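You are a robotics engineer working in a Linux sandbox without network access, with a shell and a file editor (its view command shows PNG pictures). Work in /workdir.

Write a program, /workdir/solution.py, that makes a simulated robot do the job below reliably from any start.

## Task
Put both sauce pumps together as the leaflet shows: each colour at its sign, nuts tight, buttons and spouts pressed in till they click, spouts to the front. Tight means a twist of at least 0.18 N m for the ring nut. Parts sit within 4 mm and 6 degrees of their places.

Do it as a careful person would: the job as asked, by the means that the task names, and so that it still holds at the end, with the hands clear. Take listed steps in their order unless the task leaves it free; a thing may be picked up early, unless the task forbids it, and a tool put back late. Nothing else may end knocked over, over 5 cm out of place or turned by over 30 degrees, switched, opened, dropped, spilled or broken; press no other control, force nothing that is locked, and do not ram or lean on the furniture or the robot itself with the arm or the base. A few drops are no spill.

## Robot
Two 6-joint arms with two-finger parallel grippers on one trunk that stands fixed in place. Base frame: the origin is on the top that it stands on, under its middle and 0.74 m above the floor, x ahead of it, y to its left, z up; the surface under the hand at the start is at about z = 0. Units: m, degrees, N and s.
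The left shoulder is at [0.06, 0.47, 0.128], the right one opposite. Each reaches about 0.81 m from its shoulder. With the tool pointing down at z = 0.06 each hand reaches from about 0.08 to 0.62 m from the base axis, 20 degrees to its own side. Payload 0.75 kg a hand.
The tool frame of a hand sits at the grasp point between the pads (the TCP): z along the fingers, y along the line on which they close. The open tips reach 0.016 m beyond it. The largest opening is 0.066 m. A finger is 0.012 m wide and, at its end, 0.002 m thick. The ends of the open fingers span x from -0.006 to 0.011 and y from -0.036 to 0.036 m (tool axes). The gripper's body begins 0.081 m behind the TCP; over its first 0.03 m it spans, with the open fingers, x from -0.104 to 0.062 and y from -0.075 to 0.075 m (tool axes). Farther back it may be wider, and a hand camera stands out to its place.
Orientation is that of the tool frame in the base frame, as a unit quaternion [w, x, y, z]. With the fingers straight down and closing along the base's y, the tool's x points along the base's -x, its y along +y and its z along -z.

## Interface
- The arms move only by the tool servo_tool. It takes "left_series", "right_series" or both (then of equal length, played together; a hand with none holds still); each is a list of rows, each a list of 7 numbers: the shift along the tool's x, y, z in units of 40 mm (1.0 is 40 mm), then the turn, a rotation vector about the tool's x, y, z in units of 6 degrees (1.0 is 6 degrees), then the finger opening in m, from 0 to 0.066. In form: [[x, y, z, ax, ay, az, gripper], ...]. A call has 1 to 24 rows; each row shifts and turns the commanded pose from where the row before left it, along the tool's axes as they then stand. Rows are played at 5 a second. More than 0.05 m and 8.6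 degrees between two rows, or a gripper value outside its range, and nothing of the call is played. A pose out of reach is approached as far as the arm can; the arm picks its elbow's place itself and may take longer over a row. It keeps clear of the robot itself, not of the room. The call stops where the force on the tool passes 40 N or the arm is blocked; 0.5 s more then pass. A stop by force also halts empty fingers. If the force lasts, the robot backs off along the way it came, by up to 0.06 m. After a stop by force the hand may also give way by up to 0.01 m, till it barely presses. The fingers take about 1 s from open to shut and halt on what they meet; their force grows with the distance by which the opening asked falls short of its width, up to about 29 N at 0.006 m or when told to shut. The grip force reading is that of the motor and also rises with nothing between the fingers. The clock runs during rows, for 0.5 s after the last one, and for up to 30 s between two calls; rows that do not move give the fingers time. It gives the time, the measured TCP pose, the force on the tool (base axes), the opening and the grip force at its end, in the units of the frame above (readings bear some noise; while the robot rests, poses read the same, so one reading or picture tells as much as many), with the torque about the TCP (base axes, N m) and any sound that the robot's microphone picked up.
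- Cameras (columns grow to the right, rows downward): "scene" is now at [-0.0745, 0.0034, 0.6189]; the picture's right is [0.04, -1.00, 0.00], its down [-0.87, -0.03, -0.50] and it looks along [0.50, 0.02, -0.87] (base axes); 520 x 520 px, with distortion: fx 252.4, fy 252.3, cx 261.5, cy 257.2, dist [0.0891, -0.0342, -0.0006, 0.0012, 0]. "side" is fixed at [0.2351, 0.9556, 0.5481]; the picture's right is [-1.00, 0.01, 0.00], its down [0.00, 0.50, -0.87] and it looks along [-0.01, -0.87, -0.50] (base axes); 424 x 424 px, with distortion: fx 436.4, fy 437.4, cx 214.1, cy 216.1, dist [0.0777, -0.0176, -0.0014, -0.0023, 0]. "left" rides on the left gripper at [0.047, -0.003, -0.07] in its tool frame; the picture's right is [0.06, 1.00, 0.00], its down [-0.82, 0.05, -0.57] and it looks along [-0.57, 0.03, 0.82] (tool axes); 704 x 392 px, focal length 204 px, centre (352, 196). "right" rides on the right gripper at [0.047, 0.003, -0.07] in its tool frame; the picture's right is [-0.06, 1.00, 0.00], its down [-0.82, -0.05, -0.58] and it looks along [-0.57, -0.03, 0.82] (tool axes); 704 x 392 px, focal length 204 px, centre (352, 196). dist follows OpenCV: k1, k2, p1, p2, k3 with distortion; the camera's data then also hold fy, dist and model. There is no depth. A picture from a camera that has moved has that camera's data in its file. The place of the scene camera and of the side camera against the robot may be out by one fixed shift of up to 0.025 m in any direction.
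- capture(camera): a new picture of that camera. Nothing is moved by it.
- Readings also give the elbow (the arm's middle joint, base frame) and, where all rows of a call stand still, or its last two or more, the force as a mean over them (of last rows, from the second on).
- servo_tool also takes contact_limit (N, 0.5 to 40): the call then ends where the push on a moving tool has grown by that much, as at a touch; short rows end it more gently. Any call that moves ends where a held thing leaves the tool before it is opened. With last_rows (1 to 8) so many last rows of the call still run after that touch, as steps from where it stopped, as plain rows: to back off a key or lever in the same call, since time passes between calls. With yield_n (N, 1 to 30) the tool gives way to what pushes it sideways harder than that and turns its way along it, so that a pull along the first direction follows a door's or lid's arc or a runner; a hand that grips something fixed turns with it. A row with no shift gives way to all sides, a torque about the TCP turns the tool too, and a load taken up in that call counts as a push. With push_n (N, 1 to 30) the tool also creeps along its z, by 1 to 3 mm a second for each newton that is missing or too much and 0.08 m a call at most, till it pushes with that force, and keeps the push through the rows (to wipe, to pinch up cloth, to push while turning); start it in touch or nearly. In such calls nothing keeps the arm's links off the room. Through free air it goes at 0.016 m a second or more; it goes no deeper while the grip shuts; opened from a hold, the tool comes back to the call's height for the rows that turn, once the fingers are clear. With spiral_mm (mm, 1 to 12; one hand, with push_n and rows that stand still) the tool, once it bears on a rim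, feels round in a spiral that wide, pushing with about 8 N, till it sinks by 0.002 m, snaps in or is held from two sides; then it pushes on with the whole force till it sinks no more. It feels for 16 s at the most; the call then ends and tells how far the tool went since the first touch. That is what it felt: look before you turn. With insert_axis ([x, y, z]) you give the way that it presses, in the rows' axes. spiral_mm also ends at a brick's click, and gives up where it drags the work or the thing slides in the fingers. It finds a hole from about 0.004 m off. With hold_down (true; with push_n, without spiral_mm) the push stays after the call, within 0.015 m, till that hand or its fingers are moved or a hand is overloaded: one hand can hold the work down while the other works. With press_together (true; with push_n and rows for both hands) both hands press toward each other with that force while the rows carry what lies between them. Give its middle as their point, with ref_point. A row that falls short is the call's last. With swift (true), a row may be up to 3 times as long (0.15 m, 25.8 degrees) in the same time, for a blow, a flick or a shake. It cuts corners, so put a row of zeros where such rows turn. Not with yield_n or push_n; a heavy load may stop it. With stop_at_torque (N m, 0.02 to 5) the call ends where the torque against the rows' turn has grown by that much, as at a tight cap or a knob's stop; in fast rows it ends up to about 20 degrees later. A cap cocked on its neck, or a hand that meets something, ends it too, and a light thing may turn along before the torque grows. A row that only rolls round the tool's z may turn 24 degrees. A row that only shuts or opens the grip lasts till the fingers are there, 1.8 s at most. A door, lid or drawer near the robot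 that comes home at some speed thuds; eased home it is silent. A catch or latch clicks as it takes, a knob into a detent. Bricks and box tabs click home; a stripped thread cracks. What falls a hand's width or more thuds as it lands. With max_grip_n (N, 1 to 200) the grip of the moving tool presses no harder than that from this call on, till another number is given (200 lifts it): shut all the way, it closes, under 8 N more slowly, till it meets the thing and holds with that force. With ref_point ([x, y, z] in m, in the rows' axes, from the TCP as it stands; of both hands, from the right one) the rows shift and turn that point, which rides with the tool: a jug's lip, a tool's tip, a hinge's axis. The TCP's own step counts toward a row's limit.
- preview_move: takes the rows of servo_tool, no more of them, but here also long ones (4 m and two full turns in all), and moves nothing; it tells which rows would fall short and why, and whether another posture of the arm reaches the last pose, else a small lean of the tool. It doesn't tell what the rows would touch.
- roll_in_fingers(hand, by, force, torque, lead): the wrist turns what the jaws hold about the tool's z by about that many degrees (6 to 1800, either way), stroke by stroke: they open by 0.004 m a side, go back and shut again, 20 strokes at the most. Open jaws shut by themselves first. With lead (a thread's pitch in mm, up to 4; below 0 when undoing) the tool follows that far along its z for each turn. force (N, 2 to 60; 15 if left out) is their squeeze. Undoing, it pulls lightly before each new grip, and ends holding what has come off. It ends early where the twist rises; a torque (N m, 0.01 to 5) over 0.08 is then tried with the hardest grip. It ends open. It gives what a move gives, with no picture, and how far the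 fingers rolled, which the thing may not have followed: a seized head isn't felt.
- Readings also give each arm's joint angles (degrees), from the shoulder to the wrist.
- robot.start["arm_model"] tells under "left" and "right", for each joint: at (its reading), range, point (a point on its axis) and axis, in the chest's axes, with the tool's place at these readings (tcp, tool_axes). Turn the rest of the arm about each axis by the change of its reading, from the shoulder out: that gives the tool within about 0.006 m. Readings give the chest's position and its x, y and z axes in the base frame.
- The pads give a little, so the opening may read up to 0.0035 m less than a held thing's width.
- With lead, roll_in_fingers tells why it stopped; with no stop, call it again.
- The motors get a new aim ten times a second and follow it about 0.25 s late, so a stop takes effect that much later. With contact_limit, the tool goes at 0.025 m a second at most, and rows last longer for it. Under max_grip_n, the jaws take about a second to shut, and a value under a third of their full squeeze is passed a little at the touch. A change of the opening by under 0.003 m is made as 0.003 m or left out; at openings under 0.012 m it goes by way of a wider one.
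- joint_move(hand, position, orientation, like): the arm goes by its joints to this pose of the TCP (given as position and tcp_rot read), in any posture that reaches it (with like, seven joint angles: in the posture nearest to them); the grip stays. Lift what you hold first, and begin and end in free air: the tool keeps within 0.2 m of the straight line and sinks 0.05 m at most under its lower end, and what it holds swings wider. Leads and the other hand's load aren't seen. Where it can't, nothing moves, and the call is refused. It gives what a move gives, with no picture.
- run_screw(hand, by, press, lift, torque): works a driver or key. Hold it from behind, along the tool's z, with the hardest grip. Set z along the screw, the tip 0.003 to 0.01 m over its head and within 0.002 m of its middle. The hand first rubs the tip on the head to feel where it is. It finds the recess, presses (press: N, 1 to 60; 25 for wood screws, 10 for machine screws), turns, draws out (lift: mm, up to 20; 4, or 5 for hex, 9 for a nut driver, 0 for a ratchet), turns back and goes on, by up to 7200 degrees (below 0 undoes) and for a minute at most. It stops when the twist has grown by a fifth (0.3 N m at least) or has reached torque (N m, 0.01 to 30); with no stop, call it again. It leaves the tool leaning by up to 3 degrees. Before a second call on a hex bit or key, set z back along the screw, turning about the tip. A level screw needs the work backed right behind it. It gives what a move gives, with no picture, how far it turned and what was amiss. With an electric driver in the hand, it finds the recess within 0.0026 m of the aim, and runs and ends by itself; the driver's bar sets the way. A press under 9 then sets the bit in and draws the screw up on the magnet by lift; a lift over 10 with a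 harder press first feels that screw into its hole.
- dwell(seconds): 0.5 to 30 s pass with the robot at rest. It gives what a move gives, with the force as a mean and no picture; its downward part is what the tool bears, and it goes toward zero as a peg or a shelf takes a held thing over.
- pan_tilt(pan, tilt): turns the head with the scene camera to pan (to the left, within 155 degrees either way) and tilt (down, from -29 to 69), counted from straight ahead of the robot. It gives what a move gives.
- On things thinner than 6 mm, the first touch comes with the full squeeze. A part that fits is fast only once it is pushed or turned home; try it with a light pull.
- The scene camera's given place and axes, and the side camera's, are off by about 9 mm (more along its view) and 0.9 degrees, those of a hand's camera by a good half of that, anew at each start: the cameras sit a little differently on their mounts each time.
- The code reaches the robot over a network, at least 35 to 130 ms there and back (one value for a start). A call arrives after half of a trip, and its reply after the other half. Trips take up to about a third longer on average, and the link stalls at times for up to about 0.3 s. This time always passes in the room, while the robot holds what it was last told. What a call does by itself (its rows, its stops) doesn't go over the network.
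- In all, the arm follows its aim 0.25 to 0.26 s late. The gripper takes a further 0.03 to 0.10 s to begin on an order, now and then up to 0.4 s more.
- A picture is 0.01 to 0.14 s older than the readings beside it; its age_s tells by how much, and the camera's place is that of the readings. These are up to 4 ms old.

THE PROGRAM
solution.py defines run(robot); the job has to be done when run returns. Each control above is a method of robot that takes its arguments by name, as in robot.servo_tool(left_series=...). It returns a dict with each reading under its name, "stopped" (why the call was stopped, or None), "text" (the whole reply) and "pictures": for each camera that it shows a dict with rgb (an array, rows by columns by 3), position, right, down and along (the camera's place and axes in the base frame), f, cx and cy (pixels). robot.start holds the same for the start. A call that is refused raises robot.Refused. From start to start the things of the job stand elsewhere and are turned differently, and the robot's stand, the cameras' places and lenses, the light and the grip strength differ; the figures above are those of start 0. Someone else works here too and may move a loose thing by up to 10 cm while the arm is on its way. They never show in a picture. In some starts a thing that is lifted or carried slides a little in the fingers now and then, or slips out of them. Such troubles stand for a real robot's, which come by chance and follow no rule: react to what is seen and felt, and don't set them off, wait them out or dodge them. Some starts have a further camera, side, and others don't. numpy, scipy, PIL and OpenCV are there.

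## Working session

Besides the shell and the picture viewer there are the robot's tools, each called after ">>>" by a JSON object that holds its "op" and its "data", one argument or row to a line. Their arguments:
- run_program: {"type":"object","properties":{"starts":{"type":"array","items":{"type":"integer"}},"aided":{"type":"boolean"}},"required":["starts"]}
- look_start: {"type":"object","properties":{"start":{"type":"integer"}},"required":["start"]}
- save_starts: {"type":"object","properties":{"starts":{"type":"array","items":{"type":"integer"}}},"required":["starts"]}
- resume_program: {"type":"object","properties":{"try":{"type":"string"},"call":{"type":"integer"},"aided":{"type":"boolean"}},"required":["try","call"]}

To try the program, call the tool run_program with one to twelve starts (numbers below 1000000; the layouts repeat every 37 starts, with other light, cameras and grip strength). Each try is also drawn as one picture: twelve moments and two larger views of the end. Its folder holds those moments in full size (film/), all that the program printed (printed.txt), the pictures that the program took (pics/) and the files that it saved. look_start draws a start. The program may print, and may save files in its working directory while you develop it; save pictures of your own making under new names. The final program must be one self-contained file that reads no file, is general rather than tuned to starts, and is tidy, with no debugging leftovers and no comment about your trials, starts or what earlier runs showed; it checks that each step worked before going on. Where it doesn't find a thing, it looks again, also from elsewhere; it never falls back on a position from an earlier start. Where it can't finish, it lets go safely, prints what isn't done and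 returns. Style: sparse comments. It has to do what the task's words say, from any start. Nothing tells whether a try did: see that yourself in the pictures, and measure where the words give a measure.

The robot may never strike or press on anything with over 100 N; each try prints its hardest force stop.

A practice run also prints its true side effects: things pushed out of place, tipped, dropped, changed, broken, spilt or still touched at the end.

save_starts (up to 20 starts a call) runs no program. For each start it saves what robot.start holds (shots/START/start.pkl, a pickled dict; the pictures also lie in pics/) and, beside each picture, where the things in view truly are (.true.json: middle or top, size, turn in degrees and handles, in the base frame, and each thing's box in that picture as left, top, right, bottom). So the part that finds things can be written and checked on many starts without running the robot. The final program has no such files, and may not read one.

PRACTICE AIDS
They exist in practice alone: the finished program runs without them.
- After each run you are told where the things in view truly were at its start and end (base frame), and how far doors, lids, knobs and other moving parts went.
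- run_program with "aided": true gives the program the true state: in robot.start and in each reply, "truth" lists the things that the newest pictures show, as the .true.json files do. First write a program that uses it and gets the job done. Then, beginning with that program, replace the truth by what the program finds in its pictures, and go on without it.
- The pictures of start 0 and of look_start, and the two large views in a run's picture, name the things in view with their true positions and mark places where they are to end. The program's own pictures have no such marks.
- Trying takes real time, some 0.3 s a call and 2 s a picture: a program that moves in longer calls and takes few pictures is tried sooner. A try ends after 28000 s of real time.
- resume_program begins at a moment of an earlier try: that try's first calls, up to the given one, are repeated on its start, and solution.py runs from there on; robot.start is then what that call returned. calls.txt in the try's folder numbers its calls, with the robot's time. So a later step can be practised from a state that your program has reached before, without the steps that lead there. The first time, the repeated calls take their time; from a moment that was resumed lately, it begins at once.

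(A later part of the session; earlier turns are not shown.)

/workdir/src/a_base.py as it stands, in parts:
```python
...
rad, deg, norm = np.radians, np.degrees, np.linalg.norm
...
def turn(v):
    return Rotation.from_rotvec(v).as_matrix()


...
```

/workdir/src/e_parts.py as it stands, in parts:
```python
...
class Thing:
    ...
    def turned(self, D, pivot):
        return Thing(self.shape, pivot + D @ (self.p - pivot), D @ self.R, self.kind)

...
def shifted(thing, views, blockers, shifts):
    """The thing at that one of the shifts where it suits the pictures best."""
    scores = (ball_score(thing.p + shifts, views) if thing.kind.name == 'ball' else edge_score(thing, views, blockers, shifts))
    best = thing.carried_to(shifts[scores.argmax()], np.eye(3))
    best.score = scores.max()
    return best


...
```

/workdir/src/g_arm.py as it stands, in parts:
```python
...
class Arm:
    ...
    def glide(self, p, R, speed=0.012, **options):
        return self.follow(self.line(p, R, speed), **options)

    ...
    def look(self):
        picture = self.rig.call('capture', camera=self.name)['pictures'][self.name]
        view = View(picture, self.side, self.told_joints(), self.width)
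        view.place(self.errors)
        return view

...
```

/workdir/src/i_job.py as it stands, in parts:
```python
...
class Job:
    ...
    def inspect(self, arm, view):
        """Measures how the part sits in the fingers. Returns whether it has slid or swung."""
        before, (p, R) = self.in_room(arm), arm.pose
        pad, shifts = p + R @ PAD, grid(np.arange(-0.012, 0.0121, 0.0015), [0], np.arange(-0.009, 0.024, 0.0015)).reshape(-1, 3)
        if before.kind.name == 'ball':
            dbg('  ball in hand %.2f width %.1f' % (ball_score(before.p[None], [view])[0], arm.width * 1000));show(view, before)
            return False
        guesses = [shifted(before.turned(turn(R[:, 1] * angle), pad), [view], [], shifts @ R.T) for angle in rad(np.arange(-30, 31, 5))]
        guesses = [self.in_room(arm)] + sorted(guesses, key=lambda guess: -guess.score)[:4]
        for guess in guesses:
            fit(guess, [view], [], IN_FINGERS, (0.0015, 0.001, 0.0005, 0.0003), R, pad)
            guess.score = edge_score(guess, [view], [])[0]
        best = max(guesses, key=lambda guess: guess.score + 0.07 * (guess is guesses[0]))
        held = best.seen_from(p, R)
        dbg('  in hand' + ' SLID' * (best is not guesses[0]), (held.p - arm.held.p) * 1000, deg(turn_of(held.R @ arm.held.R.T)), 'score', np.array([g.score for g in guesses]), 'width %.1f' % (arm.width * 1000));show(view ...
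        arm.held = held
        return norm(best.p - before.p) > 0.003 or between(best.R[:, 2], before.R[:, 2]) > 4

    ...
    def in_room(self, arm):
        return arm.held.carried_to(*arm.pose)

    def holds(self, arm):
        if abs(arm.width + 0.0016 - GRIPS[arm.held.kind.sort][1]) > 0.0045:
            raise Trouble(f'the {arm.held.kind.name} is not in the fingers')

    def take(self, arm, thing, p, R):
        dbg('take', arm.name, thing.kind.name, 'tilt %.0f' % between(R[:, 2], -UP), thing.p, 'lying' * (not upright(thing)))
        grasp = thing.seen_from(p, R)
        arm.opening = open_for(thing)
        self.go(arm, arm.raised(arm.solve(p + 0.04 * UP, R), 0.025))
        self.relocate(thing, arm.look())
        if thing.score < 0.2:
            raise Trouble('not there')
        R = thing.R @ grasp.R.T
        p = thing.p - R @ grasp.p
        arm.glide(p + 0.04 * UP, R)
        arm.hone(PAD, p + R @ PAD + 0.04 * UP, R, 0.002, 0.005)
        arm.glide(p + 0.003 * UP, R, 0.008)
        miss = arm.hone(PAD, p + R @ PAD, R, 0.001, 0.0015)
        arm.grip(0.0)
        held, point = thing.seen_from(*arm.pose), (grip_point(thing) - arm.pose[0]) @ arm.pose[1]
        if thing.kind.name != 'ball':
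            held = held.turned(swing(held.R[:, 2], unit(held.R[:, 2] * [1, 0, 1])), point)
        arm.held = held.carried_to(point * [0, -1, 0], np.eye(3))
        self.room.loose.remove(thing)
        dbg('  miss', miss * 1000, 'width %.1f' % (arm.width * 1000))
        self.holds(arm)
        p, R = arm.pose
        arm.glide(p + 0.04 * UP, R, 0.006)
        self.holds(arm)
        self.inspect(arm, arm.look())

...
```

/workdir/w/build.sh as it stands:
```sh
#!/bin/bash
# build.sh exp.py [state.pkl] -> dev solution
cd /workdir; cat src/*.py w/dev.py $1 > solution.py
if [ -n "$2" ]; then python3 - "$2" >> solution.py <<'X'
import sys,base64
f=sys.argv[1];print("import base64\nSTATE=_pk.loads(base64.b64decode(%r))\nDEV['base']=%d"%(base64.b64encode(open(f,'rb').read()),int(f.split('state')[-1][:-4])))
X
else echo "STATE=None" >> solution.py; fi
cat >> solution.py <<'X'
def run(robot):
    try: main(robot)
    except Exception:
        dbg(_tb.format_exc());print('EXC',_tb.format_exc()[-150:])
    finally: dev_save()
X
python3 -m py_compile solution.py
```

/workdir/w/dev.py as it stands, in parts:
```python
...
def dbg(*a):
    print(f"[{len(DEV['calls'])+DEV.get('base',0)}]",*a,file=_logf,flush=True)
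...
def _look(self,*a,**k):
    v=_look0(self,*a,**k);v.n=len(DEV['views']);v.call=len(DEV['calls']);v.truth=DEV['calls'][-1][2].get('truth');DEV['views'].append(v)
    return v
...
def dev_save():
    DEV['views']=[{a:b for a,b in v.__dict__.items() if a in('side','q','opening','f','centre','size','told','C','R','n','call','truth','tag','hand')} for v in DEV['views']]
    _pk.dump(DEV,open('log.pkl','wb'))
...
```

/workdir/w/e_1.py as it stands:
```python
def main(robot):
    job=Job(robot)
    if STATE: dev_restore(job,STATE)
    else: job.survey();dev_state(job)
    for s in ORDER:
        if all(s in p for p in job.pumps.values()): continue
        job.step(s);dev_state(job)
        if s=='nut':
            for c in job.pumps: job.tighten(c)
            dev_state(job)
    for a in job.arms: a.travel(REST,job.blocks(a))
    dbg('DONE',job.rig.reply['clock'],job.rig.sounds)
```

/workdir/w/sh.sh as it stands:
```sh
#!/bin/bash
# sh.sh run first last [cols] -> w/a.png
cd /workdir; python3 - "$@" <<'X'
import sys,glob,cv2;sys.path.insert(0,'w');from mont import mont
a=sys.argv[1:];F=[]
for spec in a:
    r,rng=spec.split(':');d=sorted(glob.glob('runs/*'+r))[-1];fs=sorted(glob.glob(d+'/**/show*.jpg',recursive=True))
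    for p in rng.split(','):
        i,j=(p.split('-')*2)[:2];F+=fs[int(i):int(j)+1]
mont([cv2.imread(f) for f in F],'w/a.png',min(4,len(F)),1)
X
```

View /workdir/w/a.png

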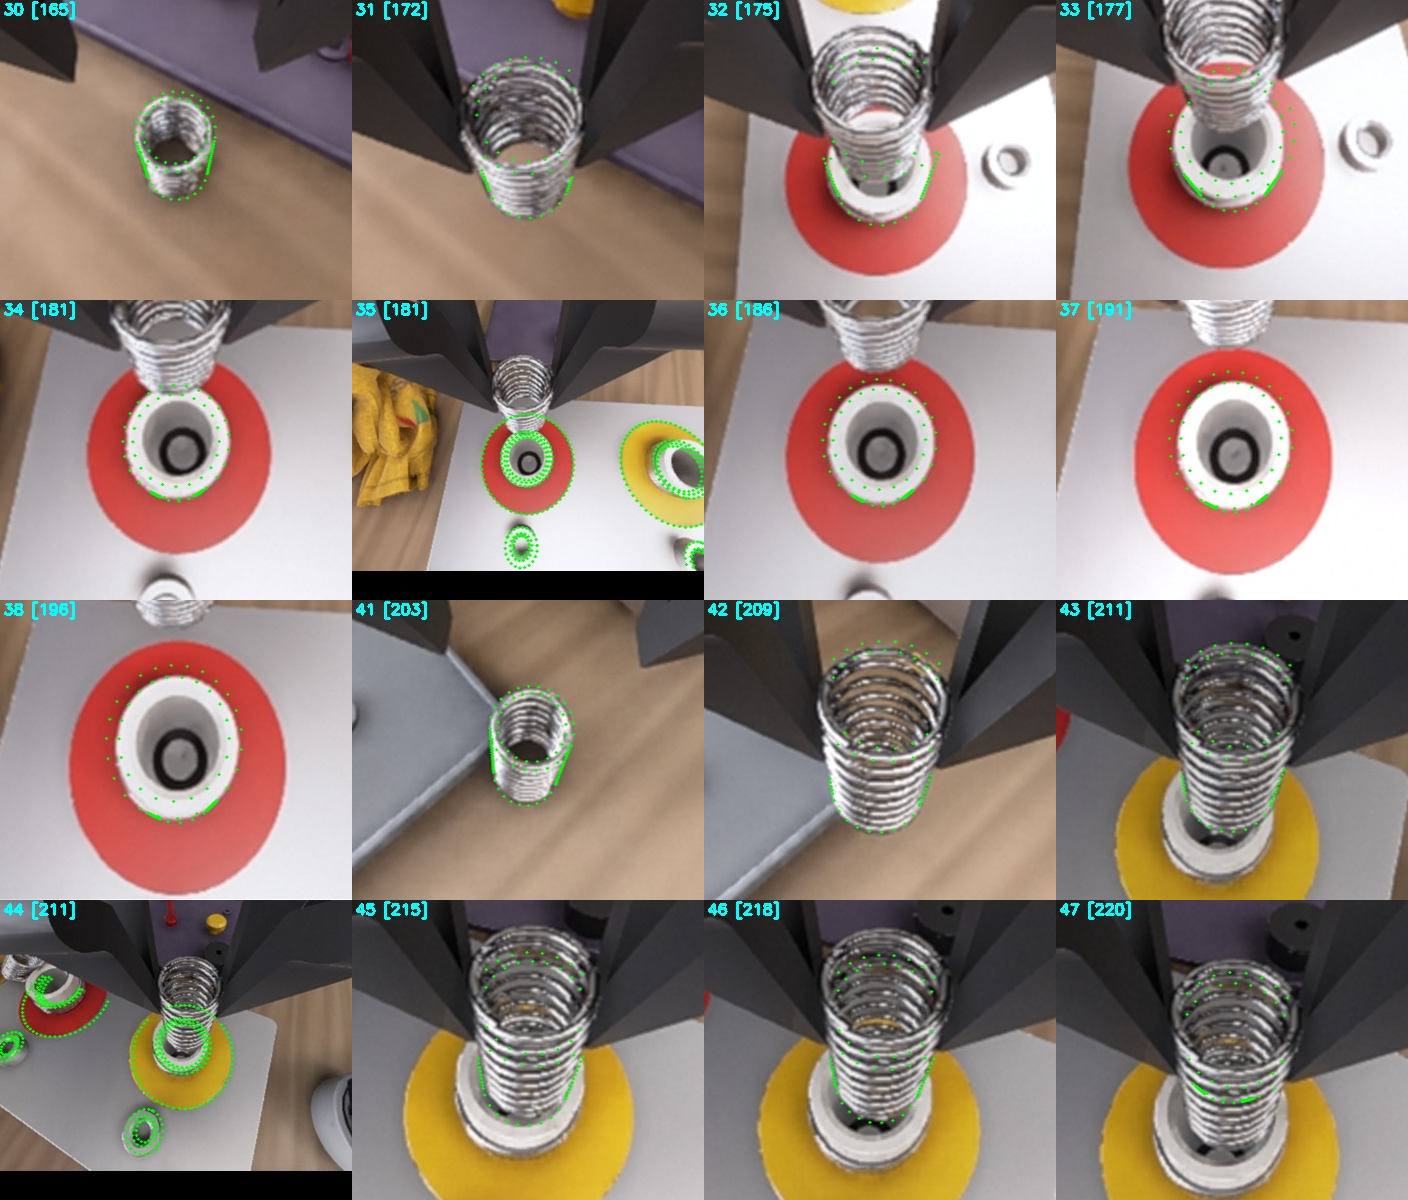

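```bash
cd /workdir; grep -n "in hand\|take\|hone\|  T " runs/016_start5/dbg.txt | cut -c1-170 | head -30; w/sh.sh 021_start0:31,17-19,27-30 016_start5:0-7
```

```text
2:[229] take right nut tilt 1 moved [ 2.69  0.51 -0.04] score 0.46
4:[236]   in hand [0.01 0.38 2.24] [-0.04  0.18 -0.  ] score 0.18 width 50.2
6:[246] hone [-0.07 -3.88 -3.55]
8:[249]    T sauce stand [277.  -6.  71.] yaw -172.0 tilt 0
9:[249]    T pump barrel [221. -28. 109.] yaw -114.0 tilt 5
10:[249]    T red plunger [338. -12. 153.] yaw 53.0 tilt 0
11:[249]    T pump barrel [338. -13. 107.] yaw -170.0 tilt 0
12:[249]    T yellow plunger [215. -40. 153.] yaw -20.0 tilt 27
13:[249]    T ring nut [222. -19. 177.] yaw -11.0 tilt 29
14:[249]    T sauce pump leaflet [596. 392. 133.] yaw -90.0 tilt 0
```

View /workdir/w/a.png

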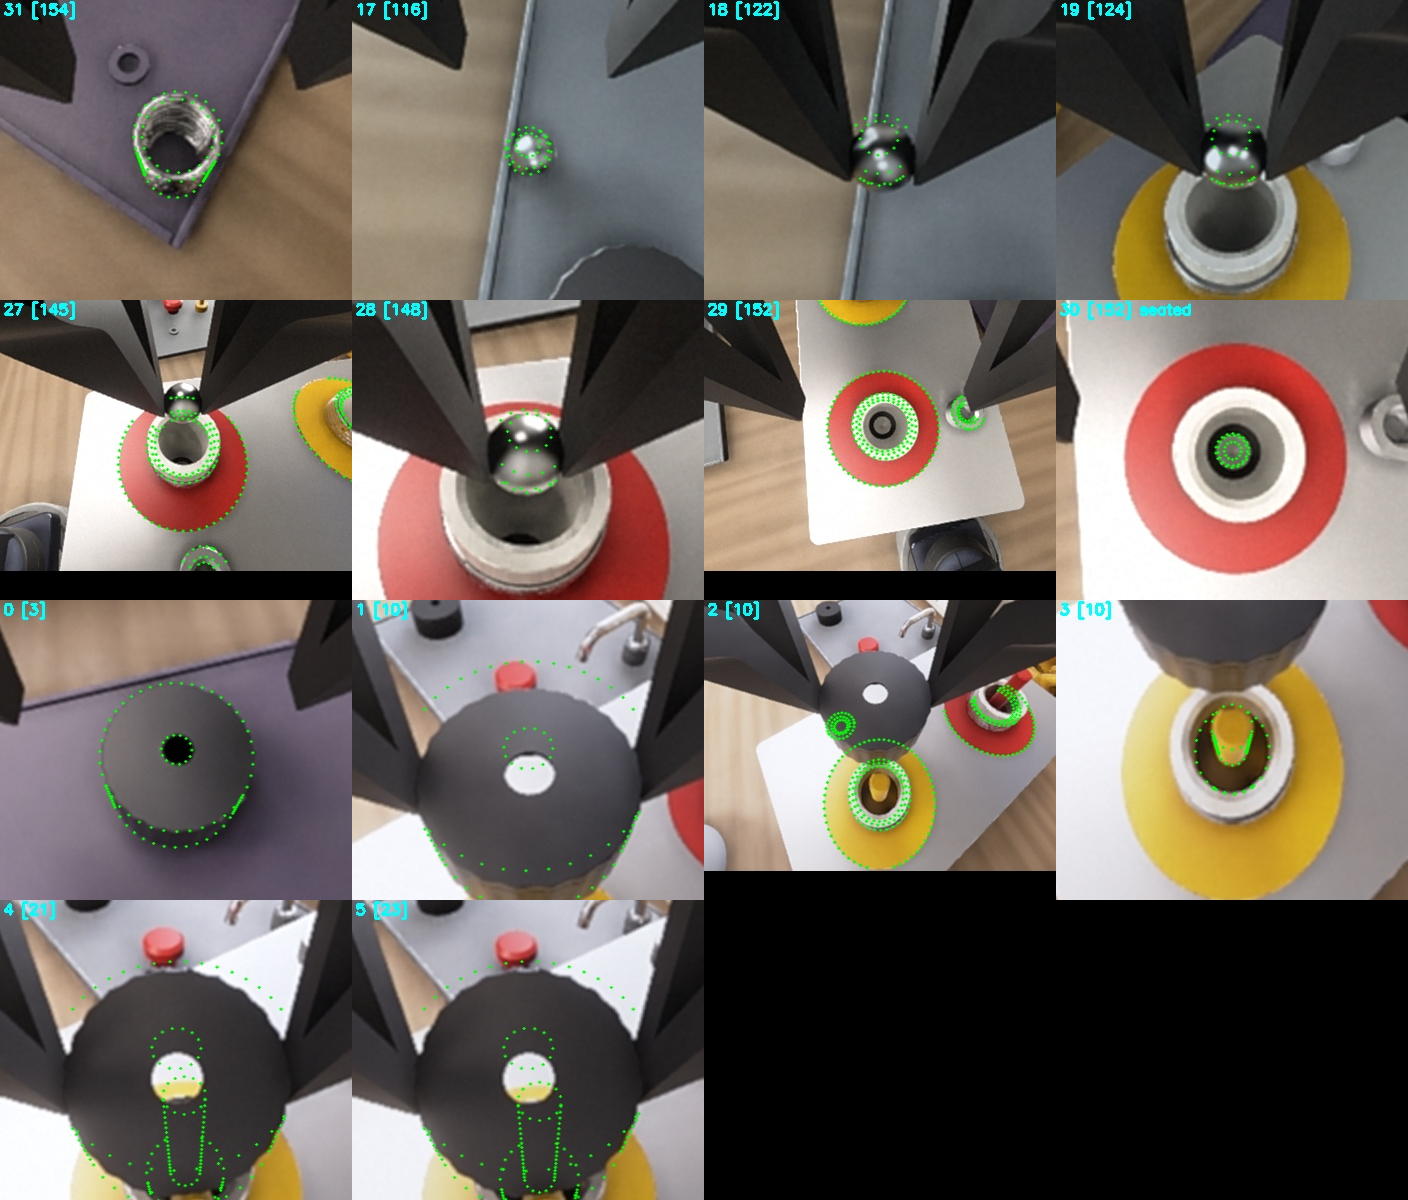

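```bash
cd /workdir; python3 - <<'X'
import re
s=open('src/i_job.py').read()
s=s.replace("""        guesses = [shifted(before.turned(turn(R[:, 1] * angle), pad), [view], [], shifts @ R.T) for angle in rad(np.arange(-30, 31, 5))]
        guesses = [self.in_room(arm)] + sorted(guesses, key=lambda guess: -guess.score)[:4]
""","""        guesses = [shifted(before.turned(turn(R[:, 1] * angle), pad), [view], [], shifts @ R.T) for angle in rad(np.arange(-30, 31, 5))]
        guesses = [self.in_room(arm)] + sorted(guesses, key=lambda guess: -guess.score)[:4 * (before.kind.name != 'spring')]
""")
s=s.replace("guess.score + 0.07 *","guess.score + 0.15 *")
s=s.replace("if thing.score < 0.2:","if thing.score < 0.12:")
s=s.replace("""        self.holds(arm)
        p, R = arm.pose
        arm.glide(p + 0.04""","""        self.holds(arm)
        arm.look()
        p, R = arm.pose
        arm.glide(p + 0.04""")
open('src/i_job.py','w').write(s)
s=open('w/dev.py').read()
s=s.replace("DEV['views'].append(v)","DEV['views'].append(v);v.held=self.held and (self.held.kind.name,self.held.p,self.held.R)")
s=s.replace("'tag','hand')","'tag','hand','held')")
s=s.replace("        dbg(_tb","        dbg(_tb")
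open('w/dev.py','w').write(s)
s=open('w/build.sh').read()
s=s.replace("print('EXC',_tb.format_exc()[-150:])","print('EXC',_tb.format_exc()[-50:])")
open('w/build.sh','w').write(s)
X
w/build.sh w/e_1.py; echo ok
```

```text
ok
```

>>> {"op": "run_program", "data": {
  "starts": [5,0,1,3,6,9],
  "aided": true
}}

```text
start 5: the simulator could not run this start; take another

start 0: the program ran to its end; ended at 1530 s after 602 calls; force stops 0; side effects: none; picture: runs/022_start0/film.png
truly, at the start (base frame, m): sauce stand middle [0.199, -0.001, 0.071], turned -10.0 degrees; pump barrel middle [0.353, 0.351, 0.054], turned -167.0 degrees; valve ball middle [0.29, 0.438, 0.016], turned 134.0 degrees; pump spring middle [0.388, 0.295, 0.033], turned -150.0 degrees; red plunger middle [0.304, -0.298, 0.04], turned 33.0 degrees; pump barrel middle [0.429, -0.121, 0.046], turned 80.0 degrees; valve ball middle [0.423, -0.391, 0.008], turned -89.0 degrees; pump spring middle [0.194, -0.383, 0.033], turned 155.0 degrees; yellow plunger middle [0.289, 0.318, 0.04], turned 16.0 degrees; ring nut middle [0.237, 0.408, 0.022], turned -93.0 degrees; red pump button middle [0.232, 0.331, 0.022], turned -93.0 degrees; spout middle [0.322, 0.24, 0.044], turned -93.0 degrees; ring nut middle [0.225, -0.205, 0.022], turned -87.0 degrees; yellow pump button middle [0.242, -0.267, 0.022], turned 76.0 degrees; spout middle [0.328, -0.362, 0.044], turned -87.0 degrees; grey parts tray middle [0.287, 0.33, 0.015], turned -93.0 degrees
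truly, at the end (base frame, m): sauce stand middle [0.199, -0.001, 0.071], turned -10.0 degrees; pump barrel middle [0.143, 0.024, 0.107], turned 143.0 degrees; valve ball middle [0.261, 0.002, 0.073], turned 75.0 degrees; pump spring middle [0.144, 0.024, 0.096], turned 109.0 degrees; red plunger middle [0.143, 0.024, 0.153], turned 56.0 degrees; pump barrel middle [0.261, 0.002, 0.107], turned 106.0 degrees; valve ball middle [0.143, 0.024, 0.073], turned -9.0 degrees; pump spring middle [0.26, 0.002, 0.096], turned 75.0 degrees; yellow plunger middle [0.261, 0.003, 0.153], turned 54.0 degrees; ring nut middle [0.143, 0.024, 0.152], turned -8.0 degrees; red pump button middle [0.143, 0.024, 0.188], turned -103.0 degrees; spout middle [0.127, -0.067, 0.162], turned -10.0 degrees; ring nut middle [0.261, 0.003, 0.152], turned -16.0 degrees; yellow pump button middle [0.261, 0.003, 0.188], turned 1.0 degrees; spout middle [0.246, -0.088, 0.162], turned -9.0 degrees; grey parts tray middle [0.289, 0.328, 0.015], turned -93.0 degrees

start 1: the program ran to its end; ended at 1493 s after 557 calls; force stops 0; side effects: sp knob0 is still touched; picture: runs/022_start1/film.png
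truly, at the start (base frame, m): sauce stand middle [0.269, 0.026, 0.071], turned 174.0 degrees; pump barrel middle [0.307, 0.275, 0.054], turned 110.0 degrees; valve ball middle [0.325, 0.179, 0.008], turned 96.0 degrees; pump spring middle [0.157, 0.197, 0.025], turned 106.0 degrees; red plunger middle [0.317, -0.254, 0.04], turned -88.0 degrees; pump barrel middle [0.347, -0.167, 0.054], turned -88.0 degrees; valve ball middle [0.226, -0.347, 0.016], turned -164.0 degrees; pump spring middle [0.37, -0.231, 0.033], turned -88.0 degrees; yellow plunger middle [0.354, 0.335, 0.04], turned -35.0 degrees; ring nut middle [0.235, 0.385, 0.022], turned -90.0 degrees; red pump button middle [0.235, 0.308, 0.022], turned -90.0 degrees; spout middle [0.329, 0.222, 0.044], turned -90.0 degrees; ring nut middle [0.204, -0.178, 0.022], turned -142.0 degrees; yellow pump button middle [0.225, -0.261, 0.022], turned -88.0 degrees; spout middle [0.322, -0.344, 0.044], turned -88.0 degrees; grey parts tray middle [0.29, 0.31, 0.015], turned -90.0 degrees
truly, at the end (base frame, m): sauce stand middle [0.264, 0.019, 0.071], turned 177.0 degrees; pump barrel middle [0.204, 0.007, 0.107], turned 77.0 degrees; pump spring middle [0.204, 0.006, 0.096], turned 81.0 degrees; red plunger middle [0.323, 0.001, 0.153], turned -74.0 degrees; pump barrel middle [0.323, 0.002, 0.107], turned -76.0 degrees; pump spring middle [0.324, 0.001, 0.096], turned -44.0 degrees; yellow plunger middle [0.204, 0.007, 0.153], turned -86.0 degrees; ring nut middle [0.323, 0.002, 0.152], turned -157.0 degrees; red pump button middle [0.329, -0.001, 0.204], turned -49.0 degrees; spout middle [0.329, 0.222, 0.044], turned -90.0 degrees; ring nut middle [0.203, 0.008, 0.152], turned 22.0 degrees; yellow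 pump button middle [0.225, -0.261, 0.022], turned -88.0 degrees; spout middle [0.322, -0.344, 0.044], turned -88.0 degrees; yellow t-shirt middle [0.518, 0.017, 0.038], its own corners (two of the hem, then the upper outer ends) [[0.603, 0.006, 0.002], [0.513, -0.01, 0.002], [0.5, 0.117, 0.001], [0.575, -0.058, 0.002]], the middle of its top edge [0.429, 0.078, 0.001], 17% lying open; purple parts tray middle [0.28, -0.257, 0.015], turned -88.0 degrees; grey parts tray middle [0.29, 0.31, 0.015], turned -90.0 degrees
EXC rouble: the part does not stay put in the fingers

start 3: the simulator could not run this start; take another

start 6: the program ran to its end; ended at 520 s after 222 calls; force stops 0; side effects: sp plunger1 is still touched; picture: runs/022_start6/film.png
truly, at the start (base frame, m): sauce stand middle [0.239, -0.059, 0.071], turned 22.0 degrees; pump barrel middle [0.385, 0.399, 0.046], turned 75.0 degrees; valve ball middle [0.472, 0.301, 0.008], turned -175.0 degrees; pump spring middle [0.367, 0.332, 0.033], turned -148.0 degrees; red plunger middle [0.355, -0.279, 0.04], turned -156.0 degrees; pump barrel middle [0.47, -0.176, 0.046], turned -99.0 degrees; valve ball middle [0.367, -0.438, 0.008], turned -101.0 degrees; pump spring middle [0.366, -0.214, 0.033], turned 158.0 degrees; yellow plunger middle [0.382, 0.234, 0.04], turned -29.0 degrees; ring nut middle [0.299, 0.348, 0.022], turned -40.0 degrees; red pump button middle [0.297, 0.223, 0.022], turned -144.0 degrees; spout middle [0.379, 0.172, 0.044], turned -90.0 degrees; ring nut middle [0.285, -0.235, 0.022], turned -90.0 degrees; yellow pump button middle [0.285, -0.312, 0.022], turned -90.0 degrees; spout middle [0.38, -0.398, 0.044], turned -90.0 degrees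; grey parts tray middle [0.34, 0.26, 0.015], turned -90.0 degrees
truly, at the end (base frame, m): sauce stand middle [0.239, -0.059, 0.071], turned 22.0 degrees; pump barrel middle [0.289, -0.023, 0.107], turned 29.0 degrees; valve ball middle [0.289, -0.023, 0.073], turned 124.0 degrees; pump spring middle [0.293, -0.038, 0.165], turned -167.0 degrees; red plunger middle [0.355, -0.279, 0.04], turned -156.0 degrees; pump barrel middle [0.178, -0.068, 0.107], turned -41.0 degrees; pump spring middle [0.179, -0.068, 0.096], turned -172.0 degrees; yellow plunger middle [0.288, -0.024, 0.208], turned -61.0 degrees; ring nut middle [0.299, 0.348, 0.022], turned -40.0 degrees; red pump button middle [0.297, 0.223, 0.022], turned -144.0 degrees; spout middle [0.379, 0.172, 0.044], turned -90.0 degrees; ring nut middle [0.285, -0.235, 0.022], turned -90.0 degrees; yellow pump button middle [0.285, -0.312, 0.022], turned -90.0 degrees; spout middle [0.379, -0.398, 0.044], turned -90.0 degrees; yellow t-shirt middle [0.568, -0.033, 0.038], its own corners (two of the hem, then the upper outer ends) [[0.653, -0.044, 0.002], [0.563, -0.06, 0.002], [0.55, 0.067, 0.001], [0.625, -0.108, 0.002]], the middle of its top edge [0.479, 0.028, 0.001], 17% lying open; grey parts tray middle [0.34, 0.26, 0.015], turned -90.0 degrees
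EXC ch')
<run_path>.Trouble: the seat is out of reach

start 9: the program did not end by itself; ended at 261 s after 137 calls; force stops 0; side effects: sp ball0 is still touched; picture: runs/022_start9/film.png
truly, at the start (base frame, m): sauce stand middle [0.298, -0.066, 0.071], turned 92.0 degrees; pump barrel middle [0.41, 0.298, 0.054], turned -90.0 degrees; valve ball middle [0.346, 0.247, 0.016], turned -35.0 degrees; pump spring middle [0.237, 0.125, 0.033], turned 145.0 degrees; red plunger middle [0.38, -0.322, 0.04], turned 14.0 degrees; pump barrel middle [0.413, -0.377, 0.054], turned -120.0 degrees; valve ball middle [0.462, -0.589, 0.008], turned 124.0 degrees; pump spring middle [0.301, -0.456, 0.033], turned -37.0 degrees; yellow plunger middle [0.337, 0.298, 0.04], turned -102.0 degrees; ring nut middle [0.268, 0.285, 0.022], turned -120.0 degrees; red pump button middle [0.285, 0.208, 0.022], turned -90.0 degrees; spout middle [0.379, 0.122, 0.044], turned -90.0 degrees; ring nut middle [0.29, -0.294, 0.022], turned -84.0 degrees; yellow pump button middle [0.298, -0.37, 0.022], turned -84.0 degrees; spout middle [0.4, -0.446, 0.044], turned -84.0 degrees; grey parts tray middle [0.34, 0.21, 0.015], turned -90.0 degrees
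truly, at the end (base frame, m): sauce stand middle [0.298, -0.066, 0.071], turned 92.0 degrees; pump barrel middle [0.281, -0.006, 0.107], turned -128.0 degrees; valve ball middle [0.348, 0.248, 0.016], turned -35.0 degrees; pump spring middle [0.237, 0.125, 0.033], turned 145.0 degrees; red plunger middle [0.38, -0.322, 0.04], turned 14.0 degrees; pump barrel middle [0.285, -0.126, 0.107], turned -84.0 degrees; valve ball middle [0.462, -0.589, 0.008], turned 124.0 degrees; pump spring middle [0.301, -0.456, 0.033], turned -37.0 degrees; yellow plunger middle [0.337, 0.298, 0.04], turned -102.0 degrees; ring nut middle [0.268, 0.285, 0.022], turned -120.0 degrees; red pump button middle [0.285, 0.208, 0.022], turned -90.0 degrees; spout middle [0.379, 0.122, 0.044], turned -90.0 degrees; ring nut middle [0.29, -0.294, 0.022], turned -84.0 degrees; yellow pump button middle [0.298, -0.37, 0.022], turned -84.0 degrees; spout middle [0.4, -0.446, 0.044], turned -84.0 degrees; grey parts tray middle [0.34, 0.21, 0.015], turned -90.0 degrees
```

```bash
cd /workdir; ls runs/022_start*/ | head -40; cat runs/022_start9/printed.txt | tail; tail -n 3 runs/022_start9/dbg.txt; tail -n 3 runs/022_start9/calls.txt | cut -c1-300; free -m; grep -n "tighten" runs/022_start0/dbg.txt
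```

```text
runs/022_start0/:
calls.txt
dbg.txt
film
film.png
log.pkl
pics
printed.txt
show000.jpg
show001.jpg
show002.jpg
show003.jpg
show004.jpg
show005.jpg
show006.jpg
show007.jpg
show008.jpg
show009.jpg
show010.jpg
show011.jpg
show012.jpg
show013.jpg
show014.jpg
show015.jpg
show016.jpg
show017.jpg
show018.jpg
show019.jpg
show020.jpg
show021.jpg
show022.jpg
show023.jpg
show024.jpg
show025.jpg
show026.jpg
show027.jpg
show028.jpg
show029.jpg
show030.jpg
show031.jpg
[129] STEP ball yellow 1.4 [1.2, 1.2, 2.2, 1.4]
[129] take left ball tilt 0 [0.34 0.25 0.01] 
[132]   relocate [-0.93 -1.31 -0.04] score 0.45
135 257.7 s servo_tool
136 259.4 s servo_tool
137 260.8 s servo_tool
               total        used        free      shared  buff/cache   available
Mem:            3984         347        3638          13         221        3637
Swap:              0           0           0
172:[314] tighten red left [ 0.5   0.19 -0.5 ] [79.92 19.14 75.44 -0.11 85.97 -0.06] [-50. 150.]
202:[392] tighten yellow left [-0.2   0.34  1.24] [67.23 31.09 56.58 -0.25 92.26 -0.09] [-150.  150.]
```

```bash
cd /workdir; awk '/STEP nut/{f=1} f' runs/022_start0/dbg.txt | cut -c1-170 | grep -v "T pump b\|T valve" | head -150
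```

```text
[261] STEP nut red 1.2 [1.2, 1.2, 0.5, 0.5]
[261] take left nut tilt 9 [0.23 0.41 0.01] 
[264]   relocate [-0.06 -0.93 -0.16] score 0.27
[274]   miss [ 0.47  1.09 -1.93] width 50.7
[277]   in hand [-0.6 -0.7  2.1] [ 0.2  -1.14  0.08] score [0.51 0.5  0.49 0.51 0.42] width 50.7
[279]   in hand [-0.45  0.32  1.4 ] [ 0.06 -0.95  0.03] score [0.5  0.5  0.49 0.5  0.41] width 50.7
[279]   stand moved [-0.91  1.23  0.51] score 0.59
[279]   rod moved [ 1.05 -0.51 -0.01] score 0.42
[281]   hone [ 0.29  0.44 -0.62] lean 0.6
[282]   in hand [-0.33  0.15 -1.11] [-0.01 -0.31 -0.  ] score [0.51 0.51 0.52 0.41 0.39] width 50.7
[284]   in hand [ 0.12 -0.32  0.06] [0.12 0.36 0.05] score [0.5  0.5  0.51 0.36 0.48] width 50.7
[284]   sunk [-0.32 -2.03 -7.46] [-0.3  6.6 -2.4]
[285]   down [-0.41 -2.17 12.89] [-1.3  5.   6.1]
[288]   stand moved [ 0.54 -0.18  0.46] score 0.60
[288]   seated nut [0.51 0.5  0.49 0.47 0.45 0.44 0.43]
[288]    T ring nut [143.  24. 152.] yaw -71.0 tilt 0
[288] STEP nut yellow 0.5 [0.5]
[288] take right nut tilt 0 [ 0.22 -0.2   0.01] 
[291]   relocate [ 0.24  0.61 -0.04] score 0.28
[294]   miss [ 0.43  0.31 -1.17] width 50.1
[297]   in hand [ 0.65 -0.19  1.6 ] [-0.06  1.    0.  ] score [0.45 0.45 0.42 0.44 0.23] width 50.1
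[299]   in hand [-0.27  0.54  1.59] [-0.12 -0.06  0.  ] score [0.52 0.52 0.52 0.34 0.52] width 50.1
[299]   stand moved [ 0.14 -1.47 -0.32] score 0.54
[299]   rod moved [-0.6  -1.62 -0.02] score 0.47
[302]   hone [-0.31 -0.48 -0.61] lean 0.4
[303]   in hand [0.3  0.22 1.4 ] [-0.08 -0.33 -0.  ] score [0.51 0.51 0.45 0.37 0.51] width 50.1
[305]   in hand [-0.02 -0.04  0.16] [-0.04  0.34  0.  ] score [0.47 0.47 0.47 0.4  0.38] width 50.1
[305]   sunk [ 0.73  1.85 -9.9 ] [ 5.6 10.4  3.8]
[306]   down [-0.28  0.96 -0.63] [ 5.7 14.2  4.6]
[309]   stand moved [0.12 0.75 0.04] score 0.49
[309]   seated nut [0.28 0.31 0.34 0.35 0.35 0.35 0.33]
[309]    T ring nut [143.  24. 152.] yaw -71.0 tilt 0
[309]    T ring nut [261.   4. 152.] yaw -124.0 tilt 0
[309] STATE 309
[312]   stand moved [-0.51  0.98  0.31] score 0.48
[314] tighten red left [ 0.5   0.19 -0.5 ] [79.92 19.14 75.44 -0.11 85.97 -0.06] [-50. 150.]
[317]   STOP servo_tool stopped in row 7 (left hand): the torque grew by the amount asked; the commanded pose is now the measured one
[317]   EXTRA {'stopped in row 7 (left hand)': 'the torque grew by the amount asked; the commanded pose is now the measured one'}
[317]   stroke 29 [-1.86 -2.87 27.4 ] [-0.26 -0.29  0.07] width 51.3
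[319]     cinch -22.0 0.08
[320]     cinch -23.5 0.10
[321]     cinch -24.9 0.09
[322]     cinch -26.3 0.09
[323]     cinch -28.4 0.13
[324]     cinch -29.8 0.14
[325]     cinch -31.0 0.11
[326]     cinch -32.6 0.13
[327]     cinch -34.0 0.11
[328]     cinch -35.6 0.12
[329]     cinch -36.9 0.12
[330]     cinch -38.5 0.13
[336]   stroke 229 [-1.47  0.56 24.4 ] [ 0.46  0.21 -0.04] width 51.0
[342]   stroke 429 [-0.6   1.87 23.79] [ 0.45  0.24 -0.04] width 50.7
[348]   stroke 628 [-0.88  1.44 22.81] [ 0.49  0.13 -0.04] width 51.3
[354]   stroke 828 [-0.79  1.41 19.55] [ 0.31 -0.01 -0.03] width 51.6
[360]   stroke 1028 [-1.74 -0.82 18.05] [ 0.4   0.01 -0.07] width 50.7
[366]   stroke 1227 [-1.02  0.92 16.48] [ 0.38  0.23 -0.03] width 51.3
[372]   stroke 1427 [-1.23  0.31 16.6 ] [ 0.47  0.04 -0.05] width 51.6
[378]   stroke 1627 [-1.27 -0.51 16.41] [ 0.36  0.19 -0.04] width 50.7
[384]   stroke 1826 [-1.53 -0.45 16.45] [ 0.4   0.02 -0.04] width 50.7
[387]   stand moved [0.12 0.21 0.45] score 0.53
[387]   tight [0.25 0.26 0.27 0.28 0.29 0.31 0.33]
[387]    T ring nut [143.  24. 152.] yaw -8.0 tilt 0
[387]    T ring nut [261.   3. 152.] yaw -124.0 tilt 0
[389]   stand moved [-0.15  0.18 -0.02] score 0.57
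[392] tighten yellow left [-0.2   0.34  1.24] [67.23 31.09 56.58 -0.25 92.26 -0.09] [-150.  150.]
[395]   STOP servo_tool stopped in row 8 (left hand): the torque grew by the amount asked; the commanded pose is now the measured one
[395]   EXTRA {'stopped in row 8 (left hand)': 'the torque grew by the amount asked; the commanded pose is now the measured one'}
[395]   stroke 40 [10.61  3.04 27.7 ] [0.31 0.06 0.07] width 48.9
[397]     cinch -111.6 0.04
[398]     cinch -113.1 0.07
[399]     cinch -114.8 0.07
[400]     cinch -116.1 0.14
[401]     cinch -117.6 0.15
[402]     cinch -119.0 0.15
[403]     cinch -120.4 0.12
[404]     cinch -121.8 0.14
[405]     cinch -123.5 0.12
[406]     cinch -125.0 0.15
[407]     cinch -126.4 0.10
[408]     cinch -127.8 0.14
[415]   stroke 339 [ 0.34 -0.81 24.23] [ 0.41  0.12 -0.09] width 51.0
[422]   stroke 638 [ 1.05  1.72 21.73] [ 0.4   0.32 -0.06] width 50.7
[429]   stroke 938 [ 1.08  1.6  19.34] [ 0.38  0.28 -0.1 ] width 50.7
[436]   stroke 1237 [ 1.06  1.94 18.4 ] [ 0.44  0.21 -0.02] width 50.7
[443]   stroke 1537 [ 0.94  1.7  17.14] [ 0.38  0.26 -0.05] width 50.7
[450]   stroke 1836 [ 1.42  2.12 17.66] [ 0.46  0.23 -0.06] width 51.0
[457]   stroke 2135 [ 1.02  1.08 18.03] [ 0.26  0.2  -0.05] width 51.0
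[464]   stroke 2435 [ 1.21  1.09 17.86] [ 0.38  0.27 -0.08] width 50.7
[471]   stroke 2734 [ 1.33  1.33 18.1 ] [ 0.3   0.2  -0.07] width 50.7
[474]   stand moved [ 0.44 -0.26  0.49] score 0.54
[474]   tight [0.29 0.3  0.32 0.34 0.35 0.38 0.41]
[474]    T ring nut [143.  24. 152.] yaw -8.0 tilt 0
[474]    T ring nut [261.   3. 152.] yaw -16.0 tilt 0
[474] STATE 474
[474] STEP button red 0.4 [0.4, 0.4]
[474] take left red button tilt 1 [0.23 0.33 0.01] 
[477]   relocate [ 0.1   0.1  -0.11] score 0.48
[483]   miss [-0.28 -0.77  1.37] width 36.3
[486]   in hand [-0.67 -0.09 -0.06] [-0.16 -1.26 -0.01] score [0.47 0.47 0.47 0.34 0.38] width 36.3
[488]   in hand [ 0.57 -0.2  -0.47] [-0.19  0.84 -0.01] score [0.44 0.44 0.44 0.36 0.37] width 36.3
[488]   stand moved [-0.   -0.25 -0.37] score 0.49
[488]   rod moved [-0.32  1.46 -0.  ] score 0.35
[490]   hone [0.25 0.22 2.58] lean 0.2
[491]   in hand [-0.91  0.64  0.35] [-0.24 -1.12 -0.02] score [0.46 0.46 0.47 0.33 0.38] width 36.3
[493]   in hand [ 0.13 -0.17 -0.14] [-0.23 -0.09 -0.02] score [0.47 0.47 0.47 0.48 0.37] width 36.3
[493]   sunk [ 0.55 -1.9  -8.57] [ 2.2 -7.3  2.3]
[494]   down [-0.8   0.43  1.54] [-0.8  3.4 -2. ]
[495]   press 0.006 175.2964450132434 [-0.2  0.3  7.9]
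[496]   EXTRA {'heard': 'snap'}
[496]   press 0.01 173.99769413616937 [ 1.   2.9 12.2]
[500]   stand moved [ 0.22 -0.07 -0.13] score 0.51
[500]   seated button [0.42 0.44 0.47 0.48 0.49 0.48 0.46]
[500]    T red pump button [143.  24. 188.] yaw -103.0 tilt 0
[500] STEP button yellow 0.4 [0.4]
[500] take right yellow button tilt 2 [ 0.24 -0.27  0.01] 
[503]   relocate [ 0.19 -0.07 -0.02] score 0.54
[507]   miss [0.52 0.04 0.36] width 36.3
[510]   in hand [-0.55  0.22  1.65] [ 0.01 -0.53  0.  ] score [0.45 0.45 0.38 0.45 0.35] width 36.3
[512]   in hand [ 2.06  0.44 -0.7 ] [ 0.04  1.83 -0.  ] score [0.44 0.45 0.44 0.38 0.42] width 36.3
[512]   stand moved [ 0.16 -0.65 -0.13] score 0.48
[512]   rod moved [1.   0.72 0.03] score 0.43
[514]   hone [0.62 0.09 0.02] lean 0.1
[515]   in hand [ 0.01 -0.08 -0.4 ] [ 0.05 -0.32 -0.  ] score [0.45 0.45 0.46 0.36 0.33] width 36.3
[517]   in hand [-0.22 -0.19  0.37] [ 0.08  0.05 -0.  ] score [0.46 0.46 0.46 0.35 0.32] width 36.3
[517]   sunk [-0.2   0.33 -3.41] [2.5 5.5 4.6]
[517]   BLOCKED
[518]   hone [0.33 0.48 2.29] lean 0.4
[519]   in hand [ 0.13  0.18 -0.04] [ 0.1  -0.06 -0.  ] score [0.46 0.46 0.46 0.37 0.46] width 36.3
[521]   in hand [ 0.32 -0.1   0.06] [ 0.03  0.11 -0.  ] score [0.46 0.47 0.47 0.34 0.46] width 36.3
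[521]   sunk [-0.24  0.57 -6.04] [-2.3 -8.5 -5.2]
[522]   down [-0.67 -0.4   0.7 ] [-1.5 -2.9 -4.1]
[523]   press 0.006 173.47393903871153 [-2.9 -6.6  5. ]
[524]   EXTRA {'heard': 'snap'}
[524]   press 0.01 172.27896817285415 [ -8.1 -21.6   0.5]
[528]   stand moved [ 0.67 -0.01 -0.2 ] score 0.50
[528]   seated button [0.52 0.53 0.52 0.51 0.48 0.44 0.4 ]
[528]    T red pump button [143.  24. 188.] yaw -103.0 tilt 0
[528]    T yellow pump button [261.   3. 188.] yaw 1.0 tilt 0
[528] STATE 528
[528] STEP spout yellow 1.6 [1.9, 1.6, 0.6, 1.0]
[528] take right spout tilt 8 [ 0.36 -0.36  0.01] 
[531]   relocate [-2.99 -0.35 -0.  ] score 0.33
[536]   miss [-0.38 -0.11 -1.16] width 9.6
[539]   in hand [ 0.91 -0.17 -0.1 ] [-0.24  0.92  0.15] score [0.37 0.49 0.47 0.39 0.47] width 9.6
[543]   in hand [ 0.31  0.39 -1.24] [ 0.03 -0.85 -1.07] score [0.39 0.35 0.38 0.39 0.29] width 9.6
[543]   stand moved [-0.36 -0.2  -0.36] score 0.43
[545]   hone [ 0.13 -0.25  2.29] lean 0.6
[546]   in hand [ 1.02 -0.15  0.02] [-0.    0.72  0.06] score [0.38 0.39 0.39 0.36 0.35] width 9.6
[548]   in hand [-0.33  0.34 -0.64] [-0.01 -0.31 -0.21] score [0.39 0.41 0.36 0.38 0.35] width 9.6
```

```bash
cd /workdir; ls -l --time-style=full-iso runs/021_start1/{dbg.txt,show000.jpg,show047.jpg,film.png} runs/022_start0/{dbg.txt,show000.jpg,show050.jpg,film.png} runs/022_start{1,6,9}/film.png solution.py | awk '{print $7,$9}'; ls runs | tail -8; ls runs/022_start0/pics | wc -l; awk 'NR%40==0' runs/022_start0/calls.txt | cut -c1-100; sed -n 388,398p runs/022_start0/calls.txt | cut -c1-150; tail -n 38 runs/022_start0/dbg.txt | cut -c1-150
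```

```text
20:28:39.553129938 runs/021_start1/dbg.txt
00:00:00.000000000 runs/021_start1/film.png
20:26:12.890139288 runs/021_start1/show000.jpg
20:28:38.440846803 runs/021_start1/show047.jpg
21:32:17.653269487 runs/022_start0/dbg.txt
00:00:00.000000000 runs/022_start0/film.png
20:33:46.284887454 runs/022_start0/show000.jpg
21:08:03.540377572 runs/022_start0/show050.jpg
00:00:00.000000000 runs/022_start1/film.png
00:00:00.000000000 runs/022_start6/film.png
00:00:00.000000000 runs/022_start9/film.png
20:30:25.863043980 solution.py
021_start1
021_start5
022_start0
022_start1
022_start3
022_start5
022_start6
022_start9
302
40 70.3 s servo_tool
80 168.2 s servo_tool
120 240.2 s capture
160 387.2 s servo_tool
200 463.0 s servo_tool
240 538.7 s capture
280 619.4 s servo_tool
320 700.5 s servo_tool
360 814.5 s servo_tool
400 930.7 s servo_tool
440 1063.8 s servo_tool
480 1308.1 s servo_tool
520 1381.6 s servo_tool
560 1458.4 s servo_tool
600 1524.0 s capture
388 908.3 s servo_tool
389 908.6 s capture
390 912.0 s servo_tool
391 913.6 s servo_tool
392 915.2 s servo_tool
393 919.9 s servo_tool
394 922.1 s servo_tool
395 925.5 s servo_tool
396 926.7 s servo_tool
397 927.7 s servo_tool
398 928.7 s servo_tool
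[559]    T spout [246. -88. 162.] yaw -9.0 tilt 0
[559] STEP spout red 0.6 [0.6]
[559] take left spout tilt 0 [0.35 0.24 0.01] 
[563]   relocate [ 4.2  -0.22  0.03] score 0.37
[568]   miss [-0.63  0.1   1.16] width 9.6
[571]   in hand [-0.32  0.42 -0.97] [ 0.08 -0.59  1.52] score [0.41 0.48 0.44 0.42 0.43] width 9.6
[574]   in hand [-0.77 -0.11 -1.73] [-0.12 -0.77  0.42] score [0.48 0.5  0.48 0.5  0.46] width 9.6
[574]   stand moved [-0.74  0.79  0.  ] score 0.40
[575]   hone [ 0.03 -0.53  0.56] lean 0.3
[576]   in hand [-0.21 -0.35  0.43] [0.01 0.35 0.07] score [0.46 0.47 0.45 0.44 0.49] width 9.6
[578]   in hand [-0.87  0.09 -0.15] [-0.09 -0.59 -0.18] score [0.45 0.47 0.45 0.45 0.44] width 9.6
[578]   sunk [-0.48 -0.59  3.86] [-2.2 17.7 -4. ]
[578]   BLOCKED
[579]   hone [ 0.36 -0.08  0.45] lean 0.3
[580]   in hand [-0.42 -0.35 -0.01] [-0.06  0.03 -0.01] score [0.45 0.46 0.45 0.49 0.42] width 9.6
[582]   in hand [ 0.33  0.35 -0.39] [ 0.11 -0.2  -0.23] score [0.46 0.44 0.47 0.38 0.47] width 9.6
[582]   sunk [-1.02 -0.23  4.22] [-3.6 20.8 -4.6]
[582]   BLOCKED
[584]   hone [ 0.03 -0.09 -1.2 ] lean 0.8
[585]   in hand [-0.18  0.06  0.07] [ 0.04 -0.28 -0.  ] score [0.46 0.47 0.47 0.47 0.44] width 9.6
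[587]   in hand [0.77 0.4  1.  ] [ 0.02  1.94 -0.34] score [0.46 0.47 0.48 0.37 0.46] width 9.6
[587]   sunk [ 0.4   2.51 -5.23] [ -3.3  21.  -10.5]
[588]   down [ 0.25  2.19 12.18] [ 1.2 -7.2 13. ]
[589]   press 0.006 129.9525753113008 [-1.3  4.2  8.2]
[590]   press 0.01 129.82403020029747 [-1.5  9.4  8.7]
[591]   press 0.014 129.7355063565163 [-1.  10.3 10.9]
[592]   press 0.018000000000000002 129.58390948851076 [-1.4 13.9 12.3]
[593]   press 0.022 125.29546683603432 [-2.9 20.1  7.9]
[594]   press 0.026000000000000002 124.80679115069037 [ 1.6 -3.6 22.9]
[595]   press 0.03 123.20110077713869 [-1.   9.2 19.6]
[596]   EXTRA {'heard': 'snap'}
[596]   press 0.034 122.1920066609218 [-3.1 22.8 16.8]
[600]   stand moved [0.43 0.46 0.48] score 0.36
[600]   seated spout [0.47 0.48 0.48 0.48 0.49 0.49 0.49]
[600]    T spout [127. -67. 162.] yaw -10.0 tilt 0
[600]    T spout [246. -88. 162.] yaw -9.0 tilt 0
[600] STATE 600
[602] DONE 1530.4 ['thud', 'thud', 'snap', 'snap', 'snap', 'snap']
```

```bash
cd /workdir; for s in 0 1 6 9; do ls -l --time-style=full-iso runs/022_start$s/show*.jpg | awk '{printf "%s ", substr($7,4,5)} END{print ""}' | cut -c1-900; done; ls runs/022_start3 runs/022_start5 | head; tail -n 2 runs/022_start{3,5}/dbg.txt; nproc; ps aux --sort=-%cpu | head -5 | cut -c1-200
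```

```text
33:46 33:52 33:55 33:56 33:56 33:58 34:01 57:50 57:50 57:55 58:03 58:07 58:07 58:14 58:17 58:24 58:24 58:30 58:38 58:42 58:42 58:44 58:49 58:49 58:54 06:09 06:27 06:27 06:31 06:35 06:35 06:42 06:50 06:54 06:54 07:00 07:03 07:10 07:10 07:16 07:25 07:30 07:30 07:34 07:37 07:45 07:45 07:50 07:59 08:03 08:03 08:08 08:14 08:20 08:24 08:32 08:32 08:38 08:47 08:52 08:52 08:58 09:02 09:09 09:14 09:21 09:21 09:28 09:42 09:47 09:47 09:47 09:53 09:58 10:07 10:07 10:13 10:22 10:27 10:27 10:27 10:34 10:38 10:47 10:47 10:52 15:12 15:12 15:15 29:06 29:06 29:11 29:20 29:23 29:23 29:23 29:27 29:31 29:44 29:44 29:49 29:56 29:59 29:59 30:00 30:03 30:06 30:09 30:13 30:26 30:26 30:30 30:38 30:46 30:46 30:50 30:54 30:58 31:01 31:12 31:12 31:17 31:25 31:30 31:30 31:33 31:37 31:40 31:44 31:48 31:52 32:15 32:15 
33:48 33:55 33:57 33:59 33:59 34:02 57:51 57:56 57:56 58:01 58:09 58:13 58:13 58:17 58:20 58:27 58:27 58:36 58:42 58:48 58:48 58:52 59:09 59:09 06:19 06:26 06:30 06:30 06:34 06:39 06:39 06:45 06:53 06:57 06:57 07:05 07:09 07:17 07:17 07:23 07:32 07:36 07:36 07:40 07:43 07:51 07:51 07:58 08:07 08:11 08:11 08:21 08:26 08:35 08:35 08:40 08:49 08:53 08:53 09:01 09:05 09:13 09:13 09:22 09:29 09:37 09:37 09:37 09:44 09:47 09:54 09:54 10:01 10:10 10:15 10:15 10:15 10:20 10:23 10:31 10:31 10:36 15:18 15:18 15:23 29:47 29:47 29:53 30:00 30:04 30:04 30:04 30:08 30:12 30:17 30:21 30:25 30:29 30:33 30:37 30:42 30:47 30:53 30:59 31:12 
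33:11 33:17 33:21 33:21 33:26 33:28 33:33 33:33 33:39 33:46 33:50 33:50 33:55 33:57 34:03 34:03 57:56 58:03 58:07 58:07 58:10 58:14 58:14 58:19 58:25 58:29 58:29 58:31 58:35 58:35 58:41 58:48 58:53 59:08 59:09 06:09 06:26 06:35 06:35 06:41 06:49 06:53 06:53 06:57 07:01 07:10 07:10 07:17 07:25 07:31 07:31 08:01 
32:50 32:56 32:59 32:59 33:03 33:05 33:11 33:13 33:18 33:18 33:24 33:31 33:35 33:35 33:44 33:46 33:52 33:52 34:01 
runs/022_start3:
dbg.txt
pics
printed.txt
show000.jpg
show001.jpg
show002.jpg
show003.jpg
show004.jpg
show005.jpg
==> runs/022_start3/dbg.txt <==
[147]   miss [-1.04 -0.08  0.1 ] width 14.3
[150]   ball in hand 0.26 width 14.3

==> runs/022_start5/dbg.txt <==
[499]   miss [-0.69 -0.54  0.15] width 36.2
[502]   in hand [-1.23 -0.37  1.17] [-0.02 -0.72 -0.  ] score [0.5  0.5  0.5  0.4  0.39] width 36.2
2
USER       PID %CPU %MEM    VSZ   RSS TTY      STAT START   TIME COMMAND
root        51  7.4  0.0      0     0 ?        S    18:17  14:45 [kswapd0]
root         1  0.5  0.3  65736 13728 ?        S<Ll 18:17   1:02 /process_api --firecracker-init --addr 0.0.0.0:2024 --max-ws-buffer-size 32768 --block-local-connections --log-vsock-port 5002 --contro
root       352  0.3  0.0      0     0 ?        I<   18:17   0:44 [kworker/1:1H-kblockd]
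```

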